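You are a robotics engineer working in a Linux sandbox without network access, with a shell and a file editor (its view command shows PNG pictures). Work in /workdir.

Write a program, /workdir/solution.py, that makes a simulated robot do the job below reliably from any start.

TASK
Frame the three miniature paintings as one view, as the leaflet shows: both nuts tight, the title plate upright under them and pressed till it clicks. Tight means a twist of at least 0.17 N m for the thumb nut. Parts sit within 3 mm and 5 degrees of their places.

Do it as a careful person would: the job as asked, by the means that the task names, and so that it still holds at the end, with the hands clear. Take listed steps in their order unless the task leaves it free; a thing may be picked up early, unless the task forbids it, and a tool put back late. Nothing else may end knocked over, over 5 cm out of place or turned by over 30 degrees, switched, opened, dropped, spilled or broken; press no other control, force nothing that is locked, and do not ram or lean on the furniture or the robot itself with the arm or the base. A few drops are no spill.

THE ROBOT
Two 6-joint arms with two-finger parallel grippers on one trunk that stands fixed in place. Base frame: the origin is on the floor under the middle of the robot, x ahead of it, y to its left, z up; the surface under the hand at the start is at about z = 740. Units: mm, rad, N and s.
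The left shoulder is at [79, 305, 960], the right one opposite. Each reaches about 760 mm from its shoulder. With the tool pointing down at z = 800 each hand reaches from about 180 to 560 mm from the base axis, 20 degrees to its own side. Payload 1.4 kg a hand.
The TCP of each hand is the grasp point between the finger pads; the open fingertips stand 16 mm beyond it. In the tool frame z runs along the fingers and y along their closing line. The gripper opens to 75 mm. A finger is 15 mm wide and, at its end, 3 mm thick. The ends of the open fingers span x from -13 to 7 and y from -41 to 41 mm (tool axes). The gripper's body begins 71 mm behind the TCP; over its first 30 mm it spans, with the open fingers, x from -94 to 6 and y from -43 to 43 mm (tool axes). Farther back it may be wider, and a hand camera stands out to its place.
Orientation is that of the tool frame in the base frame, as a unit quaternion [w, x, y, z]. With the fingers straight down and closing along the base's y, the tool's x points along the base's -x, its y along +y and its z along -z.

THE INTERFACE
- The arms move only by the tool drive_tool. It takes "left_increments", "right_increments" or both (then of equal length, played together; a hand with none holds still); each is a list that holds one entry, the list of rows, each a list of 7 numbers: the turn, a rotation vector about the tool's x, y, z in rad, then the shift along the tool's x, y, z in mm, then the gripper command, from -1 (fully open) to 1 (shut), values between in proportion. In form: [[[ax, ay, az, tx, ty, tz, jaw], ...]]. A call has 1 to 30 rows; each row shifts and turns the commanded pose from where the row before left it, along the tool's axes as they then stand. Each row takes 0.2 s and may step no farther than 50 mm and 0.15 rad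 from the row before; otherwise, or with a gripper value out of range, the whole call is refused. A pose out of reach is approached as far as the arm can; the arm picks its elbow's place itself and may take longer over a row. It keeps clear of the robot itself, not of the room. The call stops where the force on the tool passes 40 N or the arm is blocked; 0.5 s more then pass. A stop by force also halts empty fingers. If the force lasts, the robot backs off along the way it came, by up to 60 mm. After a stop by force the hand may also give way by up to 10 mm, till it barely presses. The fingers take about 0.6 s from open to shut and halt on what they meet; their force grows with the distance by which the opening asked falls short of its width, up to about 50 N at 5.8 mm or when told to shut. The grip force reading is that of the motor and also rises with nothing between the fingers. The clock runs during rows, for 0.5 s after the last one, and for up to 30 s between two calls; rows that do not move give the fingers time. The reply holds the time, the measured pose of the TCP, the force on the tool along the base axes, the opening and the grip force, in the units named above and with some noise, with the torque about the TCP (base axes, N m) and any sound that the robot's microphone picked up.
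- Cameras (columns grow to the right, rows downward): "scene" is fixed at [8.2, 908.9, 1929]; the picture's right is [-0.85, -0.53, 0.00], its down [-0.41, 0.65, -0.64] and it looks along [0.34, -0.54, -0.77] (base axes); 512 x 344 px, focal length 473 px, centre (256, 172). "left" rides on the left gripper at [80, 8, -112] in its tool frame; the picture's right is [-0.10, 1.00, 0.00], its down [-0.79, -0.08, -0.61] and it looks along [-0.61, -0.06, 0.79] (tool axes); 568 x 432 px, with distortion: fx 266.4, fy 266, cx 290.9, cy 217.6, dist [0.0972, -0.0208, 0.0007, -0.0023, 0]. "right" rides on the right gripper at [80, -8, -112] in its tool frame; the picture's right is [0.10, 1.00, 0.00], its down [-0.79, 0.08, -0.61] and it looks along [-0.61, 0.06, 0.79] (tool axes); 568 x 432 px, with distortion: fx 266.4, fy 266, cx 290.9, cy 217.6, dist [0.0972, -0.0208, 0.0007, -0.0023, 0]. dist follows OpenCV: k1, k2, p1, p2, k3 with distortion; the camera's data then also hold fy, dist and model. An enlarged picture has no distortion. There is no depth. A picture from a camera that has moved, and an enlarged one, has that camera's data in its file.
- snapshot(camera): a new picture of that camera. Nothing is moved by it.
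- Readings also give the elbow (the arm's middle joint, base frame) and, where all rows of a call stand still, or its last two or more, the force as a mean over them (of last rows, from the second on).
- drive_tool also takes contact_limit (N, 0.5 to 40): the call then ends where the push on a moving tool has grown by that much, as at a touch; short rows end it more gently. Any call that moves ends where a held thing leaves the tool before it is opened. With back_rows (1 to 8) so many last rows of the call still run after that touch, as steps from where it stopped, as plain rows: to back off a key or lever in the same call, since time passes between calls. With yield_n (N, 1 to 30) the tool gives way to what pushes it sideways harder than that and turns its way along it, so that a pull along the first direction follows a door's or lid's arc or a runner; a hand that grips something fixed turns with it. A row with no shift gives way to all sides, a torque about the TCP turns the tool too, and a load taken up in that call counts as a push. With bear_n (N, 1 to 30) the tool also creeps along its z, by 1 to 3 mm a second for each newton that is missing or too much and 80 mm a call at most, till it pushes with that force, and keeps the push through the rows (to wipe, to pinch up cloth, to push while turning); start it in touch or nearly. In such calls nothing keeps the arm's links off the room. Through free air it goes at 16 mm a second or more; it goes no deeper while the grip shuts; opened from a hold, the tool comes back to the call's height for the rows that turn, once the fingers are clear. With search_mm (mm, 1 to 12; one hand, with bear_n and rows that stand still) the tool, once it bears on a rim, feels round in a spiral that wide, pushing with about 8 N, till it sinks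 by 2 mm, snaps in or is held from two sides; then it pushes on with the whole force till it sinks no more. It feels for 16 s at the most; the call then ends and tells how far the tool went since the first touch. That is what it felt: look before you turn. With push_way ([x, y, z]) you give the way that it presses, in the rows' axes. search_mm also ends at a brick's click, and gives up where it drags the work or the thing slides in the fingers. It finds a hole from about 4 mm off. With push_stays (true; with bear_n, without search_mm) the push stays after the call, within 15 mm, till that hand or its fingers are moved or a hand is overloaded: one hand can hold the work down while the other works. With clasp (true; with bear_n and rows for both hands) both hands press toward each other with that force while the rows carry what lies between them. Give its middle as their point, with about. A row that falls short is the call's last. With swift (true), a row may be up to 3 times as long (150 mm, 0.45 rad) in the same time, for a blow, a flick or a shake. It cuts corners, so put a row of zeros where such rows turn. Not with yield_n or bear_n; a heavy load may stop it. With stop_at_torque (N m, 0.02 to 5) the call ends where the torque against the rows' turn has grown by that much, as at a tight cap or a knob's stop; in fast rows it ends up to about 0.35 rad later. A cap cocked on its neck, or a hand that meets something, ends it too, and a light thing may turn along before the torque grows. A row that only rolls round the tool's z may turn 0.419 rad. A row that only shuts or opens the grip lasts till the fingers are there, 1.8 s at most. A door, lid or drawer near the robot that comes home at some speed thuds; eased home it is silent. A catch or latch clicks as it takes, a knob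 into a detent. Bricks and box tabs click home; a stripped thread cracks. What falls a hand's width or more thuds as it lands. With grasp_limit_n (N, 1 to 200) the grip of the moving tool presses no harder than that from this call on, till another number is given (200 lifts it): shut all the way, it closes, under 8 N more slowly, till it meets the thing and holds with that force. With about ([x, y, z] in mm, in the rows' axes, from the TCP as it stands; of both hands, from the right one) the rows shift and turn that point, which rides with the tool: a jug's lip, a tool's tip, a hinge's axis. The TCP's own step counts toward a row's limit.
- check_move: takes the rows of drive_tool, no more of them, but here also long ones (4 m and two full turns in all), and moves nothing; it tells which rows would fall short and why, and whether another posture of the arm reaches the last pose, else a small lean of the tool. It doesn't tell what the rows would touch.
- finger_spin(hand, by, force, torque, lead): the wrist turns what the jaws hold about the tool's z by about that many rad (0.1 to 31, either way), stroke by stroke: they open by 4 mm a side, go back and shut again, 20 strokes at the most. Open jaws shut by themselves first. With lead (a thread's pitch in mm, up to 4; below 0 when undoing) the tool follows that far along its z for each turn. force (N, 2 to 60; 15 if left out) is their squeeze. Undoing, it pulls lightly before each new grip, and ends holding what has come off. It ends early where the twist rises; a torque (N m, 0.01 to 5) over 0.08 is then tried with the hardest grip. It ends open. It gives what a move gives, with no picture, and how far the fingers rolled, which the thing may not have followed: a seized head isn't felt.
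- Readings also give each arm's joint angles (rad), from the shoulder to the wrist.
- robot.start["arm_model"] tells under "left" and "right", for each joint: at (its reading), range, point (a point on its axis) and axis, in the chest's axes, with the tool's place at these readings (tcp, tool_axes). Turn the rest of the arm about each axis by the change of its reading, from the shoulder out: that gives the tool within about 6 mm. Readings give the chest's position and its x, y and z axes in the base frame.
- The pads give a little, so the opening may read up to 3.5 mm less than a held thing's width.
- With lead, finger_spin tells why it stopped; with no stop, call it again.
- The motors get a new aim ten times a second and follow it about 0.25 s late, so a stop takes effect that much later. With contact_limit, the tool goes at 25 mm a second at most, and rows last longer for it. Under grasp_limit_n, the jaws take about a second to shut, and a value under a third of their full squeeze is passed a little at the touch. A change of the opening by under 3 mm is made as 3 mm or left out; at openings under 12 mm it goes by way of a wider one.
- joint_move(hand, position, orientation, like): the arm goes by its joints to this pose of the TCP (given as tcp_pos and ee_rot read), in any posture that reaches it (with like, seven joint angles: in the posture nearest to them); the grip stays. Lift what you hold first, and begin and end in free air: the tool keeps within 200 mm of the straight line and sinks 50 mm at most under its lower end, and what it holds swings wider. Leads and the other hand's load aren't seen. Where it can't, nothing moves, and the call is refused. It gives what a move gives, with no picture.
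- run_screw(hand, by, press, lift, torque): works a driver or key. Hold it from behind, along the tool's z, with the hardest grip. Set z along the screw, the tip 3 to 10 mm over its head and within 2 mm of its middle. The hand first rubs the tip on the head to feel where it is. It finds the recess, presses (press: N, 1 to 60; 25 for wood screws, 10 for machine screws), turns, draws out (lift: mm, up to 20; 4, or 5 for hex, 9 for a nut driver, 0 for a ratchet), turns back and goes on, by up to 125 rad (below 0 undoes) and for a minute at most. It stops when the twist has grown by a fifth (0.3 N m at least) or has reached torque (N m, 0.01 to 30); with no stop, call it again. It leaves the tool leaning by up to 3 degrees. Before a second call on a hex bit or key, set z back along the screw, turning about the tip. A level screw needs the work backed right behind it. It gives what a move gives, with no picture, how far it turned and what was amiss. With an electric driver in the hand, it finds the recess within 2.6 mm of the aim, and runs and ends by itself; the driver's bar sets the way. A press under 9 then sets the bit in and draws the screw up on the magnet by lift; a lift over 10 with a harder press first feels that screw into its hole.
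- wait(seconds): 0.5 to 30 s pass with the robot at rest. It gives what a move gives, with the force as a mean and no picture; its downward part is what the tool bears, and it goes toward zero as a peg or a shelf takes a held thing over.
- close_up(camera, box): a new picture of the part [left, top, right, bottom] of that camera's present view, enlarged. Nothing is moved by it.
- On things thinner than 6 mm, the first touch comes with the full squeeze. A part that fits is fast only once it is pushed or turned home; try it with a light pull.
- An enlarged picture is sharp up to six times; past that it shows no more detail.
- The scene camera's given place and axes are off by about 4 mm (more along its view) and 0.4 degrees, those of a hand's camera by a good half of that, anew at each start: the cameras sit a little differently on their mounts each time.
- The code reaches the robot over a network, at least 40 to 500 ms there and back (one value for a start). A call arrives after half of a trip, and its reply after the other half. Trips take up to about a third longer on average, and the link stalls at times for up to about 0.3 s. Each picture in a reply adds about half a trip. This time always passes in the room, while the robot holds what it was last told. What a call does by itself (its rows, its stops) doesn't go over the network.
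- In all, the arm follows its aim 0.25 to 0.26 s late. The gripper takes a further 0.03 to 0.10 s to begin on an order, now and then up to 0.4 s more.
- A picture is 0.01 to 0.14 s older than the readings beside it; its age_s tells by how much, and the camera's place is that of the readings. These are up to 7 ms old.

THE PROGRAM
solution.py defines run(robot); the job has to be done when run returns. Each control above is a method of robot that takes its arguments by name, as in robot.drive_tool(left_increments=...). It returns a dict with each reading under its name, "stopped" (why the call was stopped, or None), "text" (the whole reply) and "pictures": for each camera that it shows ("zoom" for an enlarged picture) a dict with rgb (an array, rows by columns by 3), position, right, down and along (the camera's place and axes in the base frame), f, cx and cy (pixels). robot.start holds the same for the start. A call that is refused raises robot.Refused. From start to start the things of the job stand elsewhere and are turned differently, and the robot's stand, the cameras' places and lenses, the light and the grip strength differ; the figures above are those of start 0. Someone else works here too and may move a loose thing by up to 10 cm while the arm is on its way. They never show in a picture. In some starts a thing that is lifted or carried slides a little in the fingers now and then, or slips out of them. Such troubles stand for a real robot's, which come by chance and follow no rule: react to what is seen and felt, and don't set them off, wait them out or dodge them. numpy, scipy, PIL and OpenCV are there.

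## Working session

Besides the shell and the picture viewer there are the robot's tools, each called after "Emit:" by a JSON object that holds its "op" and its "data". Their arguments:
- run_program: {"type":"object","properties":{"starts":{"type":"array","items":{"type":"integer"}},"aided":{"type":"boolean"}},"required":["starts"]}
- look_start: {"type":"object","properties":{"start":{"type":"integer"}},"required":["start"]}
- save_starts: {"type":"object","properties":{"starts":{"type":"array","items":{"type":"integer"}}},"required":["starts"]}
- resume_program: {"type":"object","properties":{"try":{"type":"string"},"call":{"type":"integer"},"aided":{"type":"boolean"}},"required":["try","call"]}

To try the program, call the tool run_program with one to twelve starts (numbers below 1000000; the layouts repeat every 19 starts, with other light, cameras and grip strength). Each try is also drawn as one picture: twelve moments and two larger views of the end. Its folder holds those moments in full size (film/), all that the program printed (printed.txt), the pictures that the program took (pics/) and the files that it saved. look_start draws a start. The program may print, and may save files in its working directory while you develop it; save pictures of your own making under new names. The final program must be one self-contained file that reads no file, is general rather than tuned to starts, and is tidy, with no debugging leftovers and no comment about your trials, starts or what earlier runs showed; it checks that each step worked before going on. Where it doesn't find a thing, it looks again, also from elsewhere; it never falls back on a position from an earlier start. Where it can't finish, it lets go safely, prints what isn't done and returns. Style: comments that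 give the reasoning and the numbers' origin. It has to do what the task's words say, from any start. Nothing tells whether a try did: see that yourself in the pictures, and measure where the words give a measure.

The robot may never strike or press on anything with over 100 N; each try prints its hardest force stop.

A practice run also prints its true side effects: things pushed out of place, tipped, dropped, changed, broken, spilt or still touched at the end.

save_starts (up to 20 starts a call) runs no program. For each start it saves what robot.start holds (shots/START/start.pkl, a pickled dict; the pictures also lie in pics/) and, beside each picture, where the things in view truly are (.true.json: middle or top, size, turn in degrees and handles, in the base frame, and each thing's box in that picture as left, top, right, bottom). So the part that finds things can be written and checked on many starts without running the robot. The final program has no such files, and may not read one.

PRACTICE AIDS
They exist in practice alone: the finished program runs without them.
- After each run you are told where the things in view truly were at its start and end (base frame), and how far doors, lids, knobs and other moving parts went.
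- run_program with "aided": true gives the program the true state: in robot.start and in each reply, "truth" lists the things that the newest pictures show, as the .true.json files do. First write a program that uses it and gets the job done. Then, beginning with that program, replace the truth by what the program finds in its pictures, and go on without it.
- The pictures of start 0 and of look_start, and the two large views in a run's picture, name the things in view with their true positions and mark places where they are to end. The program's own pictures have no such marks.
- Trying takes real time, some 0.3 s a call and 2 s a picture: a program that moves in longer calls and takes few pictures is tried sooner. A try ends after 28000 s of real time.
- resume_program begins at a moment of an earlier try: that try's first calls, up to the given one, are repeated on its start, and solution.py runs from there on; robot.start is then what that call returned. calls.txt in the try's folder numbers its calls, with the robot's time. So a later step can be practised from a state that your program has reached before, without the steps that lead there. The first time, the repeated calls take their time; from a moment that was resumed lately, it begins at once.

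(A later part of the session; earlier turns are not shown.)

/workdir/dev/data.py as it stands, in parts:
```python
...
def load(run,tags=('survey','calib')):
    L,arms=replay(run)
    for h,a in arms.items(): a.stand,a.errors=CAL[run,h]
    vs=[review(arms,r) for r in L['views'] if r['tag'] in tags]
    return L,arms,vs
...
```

```bash
cd /workdir; cat dev/sub.py; ls runs/028_start42 | head -20; ls runs/028_start42/pics | head -8; ls runs/028_start42/pics | wc -l; grep -n "gripped\|held\|SEATED\|off sight\|heights" runs/028_start42/log.txt | head -70; df -h /workdir | tail -1
```

```text
def sub(f,*pairs):
    s=open(f).read()
    for a,b in pairs:
        assert s.count(a)==1,(f,a,s.count(a))
        s=s.replace(a,b)
    open(f,'w').write(s)
calls.txt
film
film.png
fits
log.pkl
log.txt
pics
printed.txt
solution.py
start.pkl
state
000_left.json
000_left.png
000_right.json
000_right.png
000_scene.json
000_scene.png
004_left.json
004_left.png
816
63: 125 #52 gripped yellow painting 49.2 [ 1.04  0.06 -1.49]
72: 152 #66 gripped yellow painting 49.2 [-0.23  0.21  0.29]
74: 161 #69 held 0.88 124 4 1 [-1.6 -0.1 -0.4 | -0.2 0.7 0.1]
80: 172 #74 held 0.80 115 4 1 [-1.6 0.0 -0.4 | -0.2 0.5 0.0]
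86: 180 #79 held 0.81 115 4 1 [-1.7 -0.0 -0.4 | -0.2 0.6 0.0]
92: 191 #84 held 0.80 115 4 1 [-1.6 -0.1 -0.4 | -0.2 0.5 0.0]
99: 201 #90 held 0.83 98 4 1 [-1.4 -0.1 -0.3 | 0.1 0.5 0.1]
102: 202 #91 heights [-1.09 -1.35]
104: 206 #94 SEATED yellow painting 0.72 45 [0.2 0.4 -1.2 | 0.1 0.1 0.2]
105: 206 #94 off sight 1.2
124: 245 #110 gripped blue painting 49.2 [-0.24  0.81  0.45]
126: 254 #113 held 0.76 98 4 1 [1.8 0.3 -1.2 | -0.1 0.4 0.4]
132: 264 #118 held 0.75 99 4 1 [2.1 0.4 -0.9 | -0.1 0.6 0.4]
138: 274 #123 held 0.72 95 4 1 [1.9 0.5 -1.3 | -0.0 -0.4 0.5]
145: 287 #129 held 0.79 103 4 1 [1.9 0.2 -1.0 | -0.3 0.6 0.3]
148: 288 #130 heights [-0.4  -1.32]
150: 292 #133 SEATED blue painting 0.70 38 [-3.4 0.4 -0.9 | 0.9 0.7 -0.7]
151: 292 #133 off sight 3.9
159: 306 #142 gripped blue painting 49.3 [ 0.84 -1.15 -1.05]
161: 312 #145 held 0.69 95 4 1 [0.3 -0.2 0.0 | -0.6 0.1 0.5]
167: 321 #150 held 0.68 94 4 1 [0.4 -0.1 0.3 | -0.6 -0.0 0.5]
173: 330 #155 held 0.67 93 4 1 [0.4 -0.2 0.3 | -0.7 0.0 0.5]
179: 338 #160 held 0.69 93 4 1 [0.3 -0.1 0.3 | -0.6 0.0 0.4]
187: 353 #167 held 0.77 107 4 1 [0.4 -0.1 0.7 | -0.2 0.1 0.6]
190: 354 #168 heights [-0.37 -0.93]
192: 357 #171 SEATED blue painting 0.77 54 [0.0 0.6 -0.1 | 0.8 0.9 -0.1]
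193: 357 #171 off sight 0.8
201: 367 #177 gripped green painting 49.3 [ 0.28  0.38 -0.67]
203: 376 #180 held 0.68 128 4 1 [1.3 -0.1 0.4 | -0.2 0.1 -0.7]
209: 386 #185 held 0.66 89 4 1 [1.8 0.2 -0.2 | -0.2 -0.6 -0.5]
213: 391 #188 held 0.66 90 4 1 [2.0 0.2 -0.3 | -0.1 -0.6 -0.5]
217: 395 #191 held 0.68 92 4 1 [2.1 0.2 -0.4 | -0.2 -0.6 -0.6]
227: 415 #200 held 0.74 90 4 1 [2.0 0.2 -0.3 | -0.3 -0.5 -0.6]
230: 416 #201 heights [-1.33 -1.35]
232: 420 #204 SEATED green painting 0.90 68 [0.9 -0.3 -1.6 | -0.1 -0.5 -0.5]
233: 420 #204 off sight 1.0
242: 434 #211 gripped plain rail 21.6 [-1.49 -0.76 -0.6 ]
251: 461 #225 gripped plain rail 21.5 [-0.78  0.12 -1.49]
253: 472 #228 held 0.55 61 4 1 [-1.8 1.5 -6.7 | 0.1 2.1 0.5]
259: 482 #233 held 0.48 55 14 3 [-1.6 1.2 -4.7 | 0.2 1.0 0.4]
265: 492 #238 held 0.63 69 4 1 [-1.5 1.3 -6.6 | 0.2 2.2 0.5]
271: 503 #243 held 0.51 58 14 3 [-1.3 1.2 -5.6 | -0.1 1.5 0.4]
284: 529 #252 held 0.41 39 14 3 [-0.6 1.7 -2.6 | 0.7 0.4 0.6]
287: 530 #253 heights [-2.75  2.52]
289: 534 #256 SEATED plain rail 0.49 52 [1.1 -0.9 6.8 | 1.8 -2.5 -0.4]
290: 534 #256 off sight 4.4
299: 552 #266 gripped plain rail 21.8 [-0.58 -1.3   1.12]
301: 558 #269 held 0.52 66 14 3 [-0.7 0.7 1.4 | 2.0 2.2 0.1]
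307: 570 #274 held 0.50 63 14 3 [-0.4 1.9 -3.1 | 2.7 0.1 -0.3]
313: 582 #279 held 0.47 61 14 3 [-1.1 1.6 -1.9 | 2.8 0.5 -0.3]
317: 587 #282 held 0.47 60 14 3 [-0.7 0.7 1.4 | 2.3 2.0 0.0]
334: 623 #294 held 0.47 49 14 3 [-1.2 1.7 -1.4 | 3.3 1.1 -0.3]
337: 625 #295 heights [-7.68 -1.28]
339: 629 #298 SEATED plain rail 0.53 56 [-0.4 -0.1 1.7 | -0.4 1.1 -0.0]
340: 629 #298 off sight 2.1
363: 681 #319 gripped marked rail 21.5 [-0.62 -1.83  3.08]
365: 692 #322 held 0.68 93 14 3 [-0.6 -0.6 2.4 | -12.5 -0.6 2.6]
371: 708 #327 held 0.58 81 14 3 [-0.7 -1.1 2.5 | -13.9 -0.3 2.5]
376: 715 #331 held 0.55 77 14 3 [-1.0 -1.2 3.5 | -14.6 -1.1 2.6]
380: 720 #334 held 0.55 77 14 3 [-0.8 -1.0 2.8 | -14.2 -0.4 2.5]
391: 738 #342 held 0.53 67 14 3 [-0.5 -1.0 2.3 | -13.6 -0.1 2.5]
394: 740 #343 heights [-0.76 -0.27]
396: 743 #346 SEATED marked rail 0.58 79 [-0.3 0.0 -0.3 | 1.0 -0.7 -0.1]
397: 743 #346 off sight 1.0
406: 761 #353 gripped left rail 21.7 [-0.67  1.43 -0.85]
415: 811 #367 gripped left rail 21.4 [ 0.58  0.02 -1.12]
417: 824 #370 held 0.64 96 4 1 [-1.2 -0.4 -0.1 | 0.4 0.0 -0.2]
423: 838 #375 held 0.61 94 4 1 [-1.2 -0.4 -0.0 | 0.4 0.0 -0.3]
429: 851 #380 held 0.62 94 4 1 [-1.2 -0.5 -0.1 | 0.1 0.1 -0.3]
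450: 910 #392 held 0.59 76 4 1 [-0.4 -0.3 0.6 | 0.6 -0.2 -0.2]
/dev/vda        252G  4.9G   77G   6% /
```

```bash
cd /workdir; ./py - <<'E'
import pickle
s=pickle.load(open('runs/028_start42/start.pkl','rb'))
for t in s['truth']: print(t)
E
cat runs/028_start42/pics/004_left.json | head -c 900; echo; sed -n 1,8p runs/028_start42/calls.txt | cut -c1-200; ls runs/028_start42/pics | sed -n '9,30p' | tr '\n' ' '; cat dev/lg.sh; cat py
```

```text
{'name': 'miniature painting', 'centre': [557.0, 217.0, 748.0], 'size': [70.0, 50.0, 16.0], 'yaw': -175.0, 'tilt': 0, 'foot_top_z': [740.0, 756.0]}
{'name': 'miniature painting', 'centre': [400.0, -404.0, 748.0], 'size': [70.0, 50.0, 16.0], 'yaw': -108.0, 'tilt': 0, 'foot_top_z': [740.0, 756.0]}
{'name': 'miniature painting', 'centre': [486.0, 53.0, 748.0], 'size': [70.0, 50.0, 16.0], 'yaw': -2.0, 'tilt': 0, 'foot_top_z': [740.0, 756.0]}
{'name': 'marked long frame rail', 'centre': [756.0, -561.0, 750.0], 'size': [302.0, 22.0, 20.0], 'yaw': -106.0, 'tilt': 0, 'foot_top_z': [740.0, 760.0]}
{'name': 'long frame rail', 'centre': [461.0, 297.0, 750.0], 'size': [302.0, 22.0, 20.0], 'yaw': -174.0, 'tilt': 0, 'foot_top_z': [740.0, 760.0]}
{'name': 'short frame rail', 'centre': [310.0, 208.0, 750.0], 'size': [130.0, 22.0, 20.0], 'yaw': 33.0, 'tilt': 0, 'foot_top_z': [740.0, 760.0]}
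{'name': 'short frame rail', 'centre': [275.0, -400.0, 750.0], 'size': [130.0, 22.0, 20.0], 'yaw': 52.0, 'tilt': 0, 'foot_top_z': [740.0, 760.0]}
{'name': 'thumb nut', 'centre': [584.0, 86.0, 747.0], 'size': [24.0, 24.0, 14.0], 'yaw': 3.0, 'tilt': 0, 'foot_top_z': [740.0, 754.0]}
{'name': 'thumb nut', 'centre': [472.0, -5.0, 747.0], 'size': [24.0, 24.0, 14.0], 'yaw': -85.0, 'tilt': 0, 'foot_top_z': [740.0, 754.0]}
{'name': 'title plate', 'centre': [513.0, -594.0, 755.0], 'size': [48.0, 15.0, 10.0], 'yaw': -63.0, 'tilt': 0, 'foot_top_z': [750.0, 760.0]}
{'name': 'backing board', 'centre': [530.0, -200.0, 767.0], 'size': [302.0, 130.0, 42.0], 'yaw': -90.0, 'tilt': 0, 'foot_top_z': [746.0, 788.0]}
{"position": [289.5, 499.9, 1036.2], "right": [-0.572, 0.8196, 0.0337], "down": [0.4217, 0.2586, 0.8691], "along": [0.7036, 0.5112, -0.4935], "f": 266.4, "cx": 290.9, "cy": 217.6, "fy": 266.0, "dist": [0.0972, -0.0208, 0.0007, -0.0023, 0], "model": "radial", "age_s": 0.04}
1 3.0 s drive_tool
2 6.5 s drive_tool
3 6.6 s snapshot
4 9.0 s drive_tool
5 9.0 s snapshot
6 11.4 s drive_tool
7 11.5 s snapshot
8 13.7 s drive_tool
006_left.json 006_left.png 008_left.json 008_left.png 011_left.json 011_left.png 013_left.json 013_left.png 015_left.json 015_left.png 016_zoom.json 016_zoom.png 020_right.json 020_right.png 022_right.json 022_right.png 025_right.json 025_right.png 027_right.json 027_right.png 029_right.json 029_right.png #!/bin/bash
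# lg.sh RUN FROM_PATTERN [lines]
python3 - "$@" <<'P'
import sys,re
t=open('/workdir/runs/%s/log.txt'%sys.argv[1]).read()
t=re.sub(r'\n \[',' [',t)
L=[l for l in t.split('\n') if not re.search(r' route | sight |STATE',l)]
k=next((i for i,l in enumerate(L) if re.search(sys.argv[2],l)),0)
for l in L[k:k+int((sys.argv+[60])[3])]: print(re.sub(r' +',' ',l[5:])[:170])
P
#!/bin/bash
cd /workdir; PYTHONPATH=/workdir/dev:/workdir:$PYTHONPATH exec python "$@"
```

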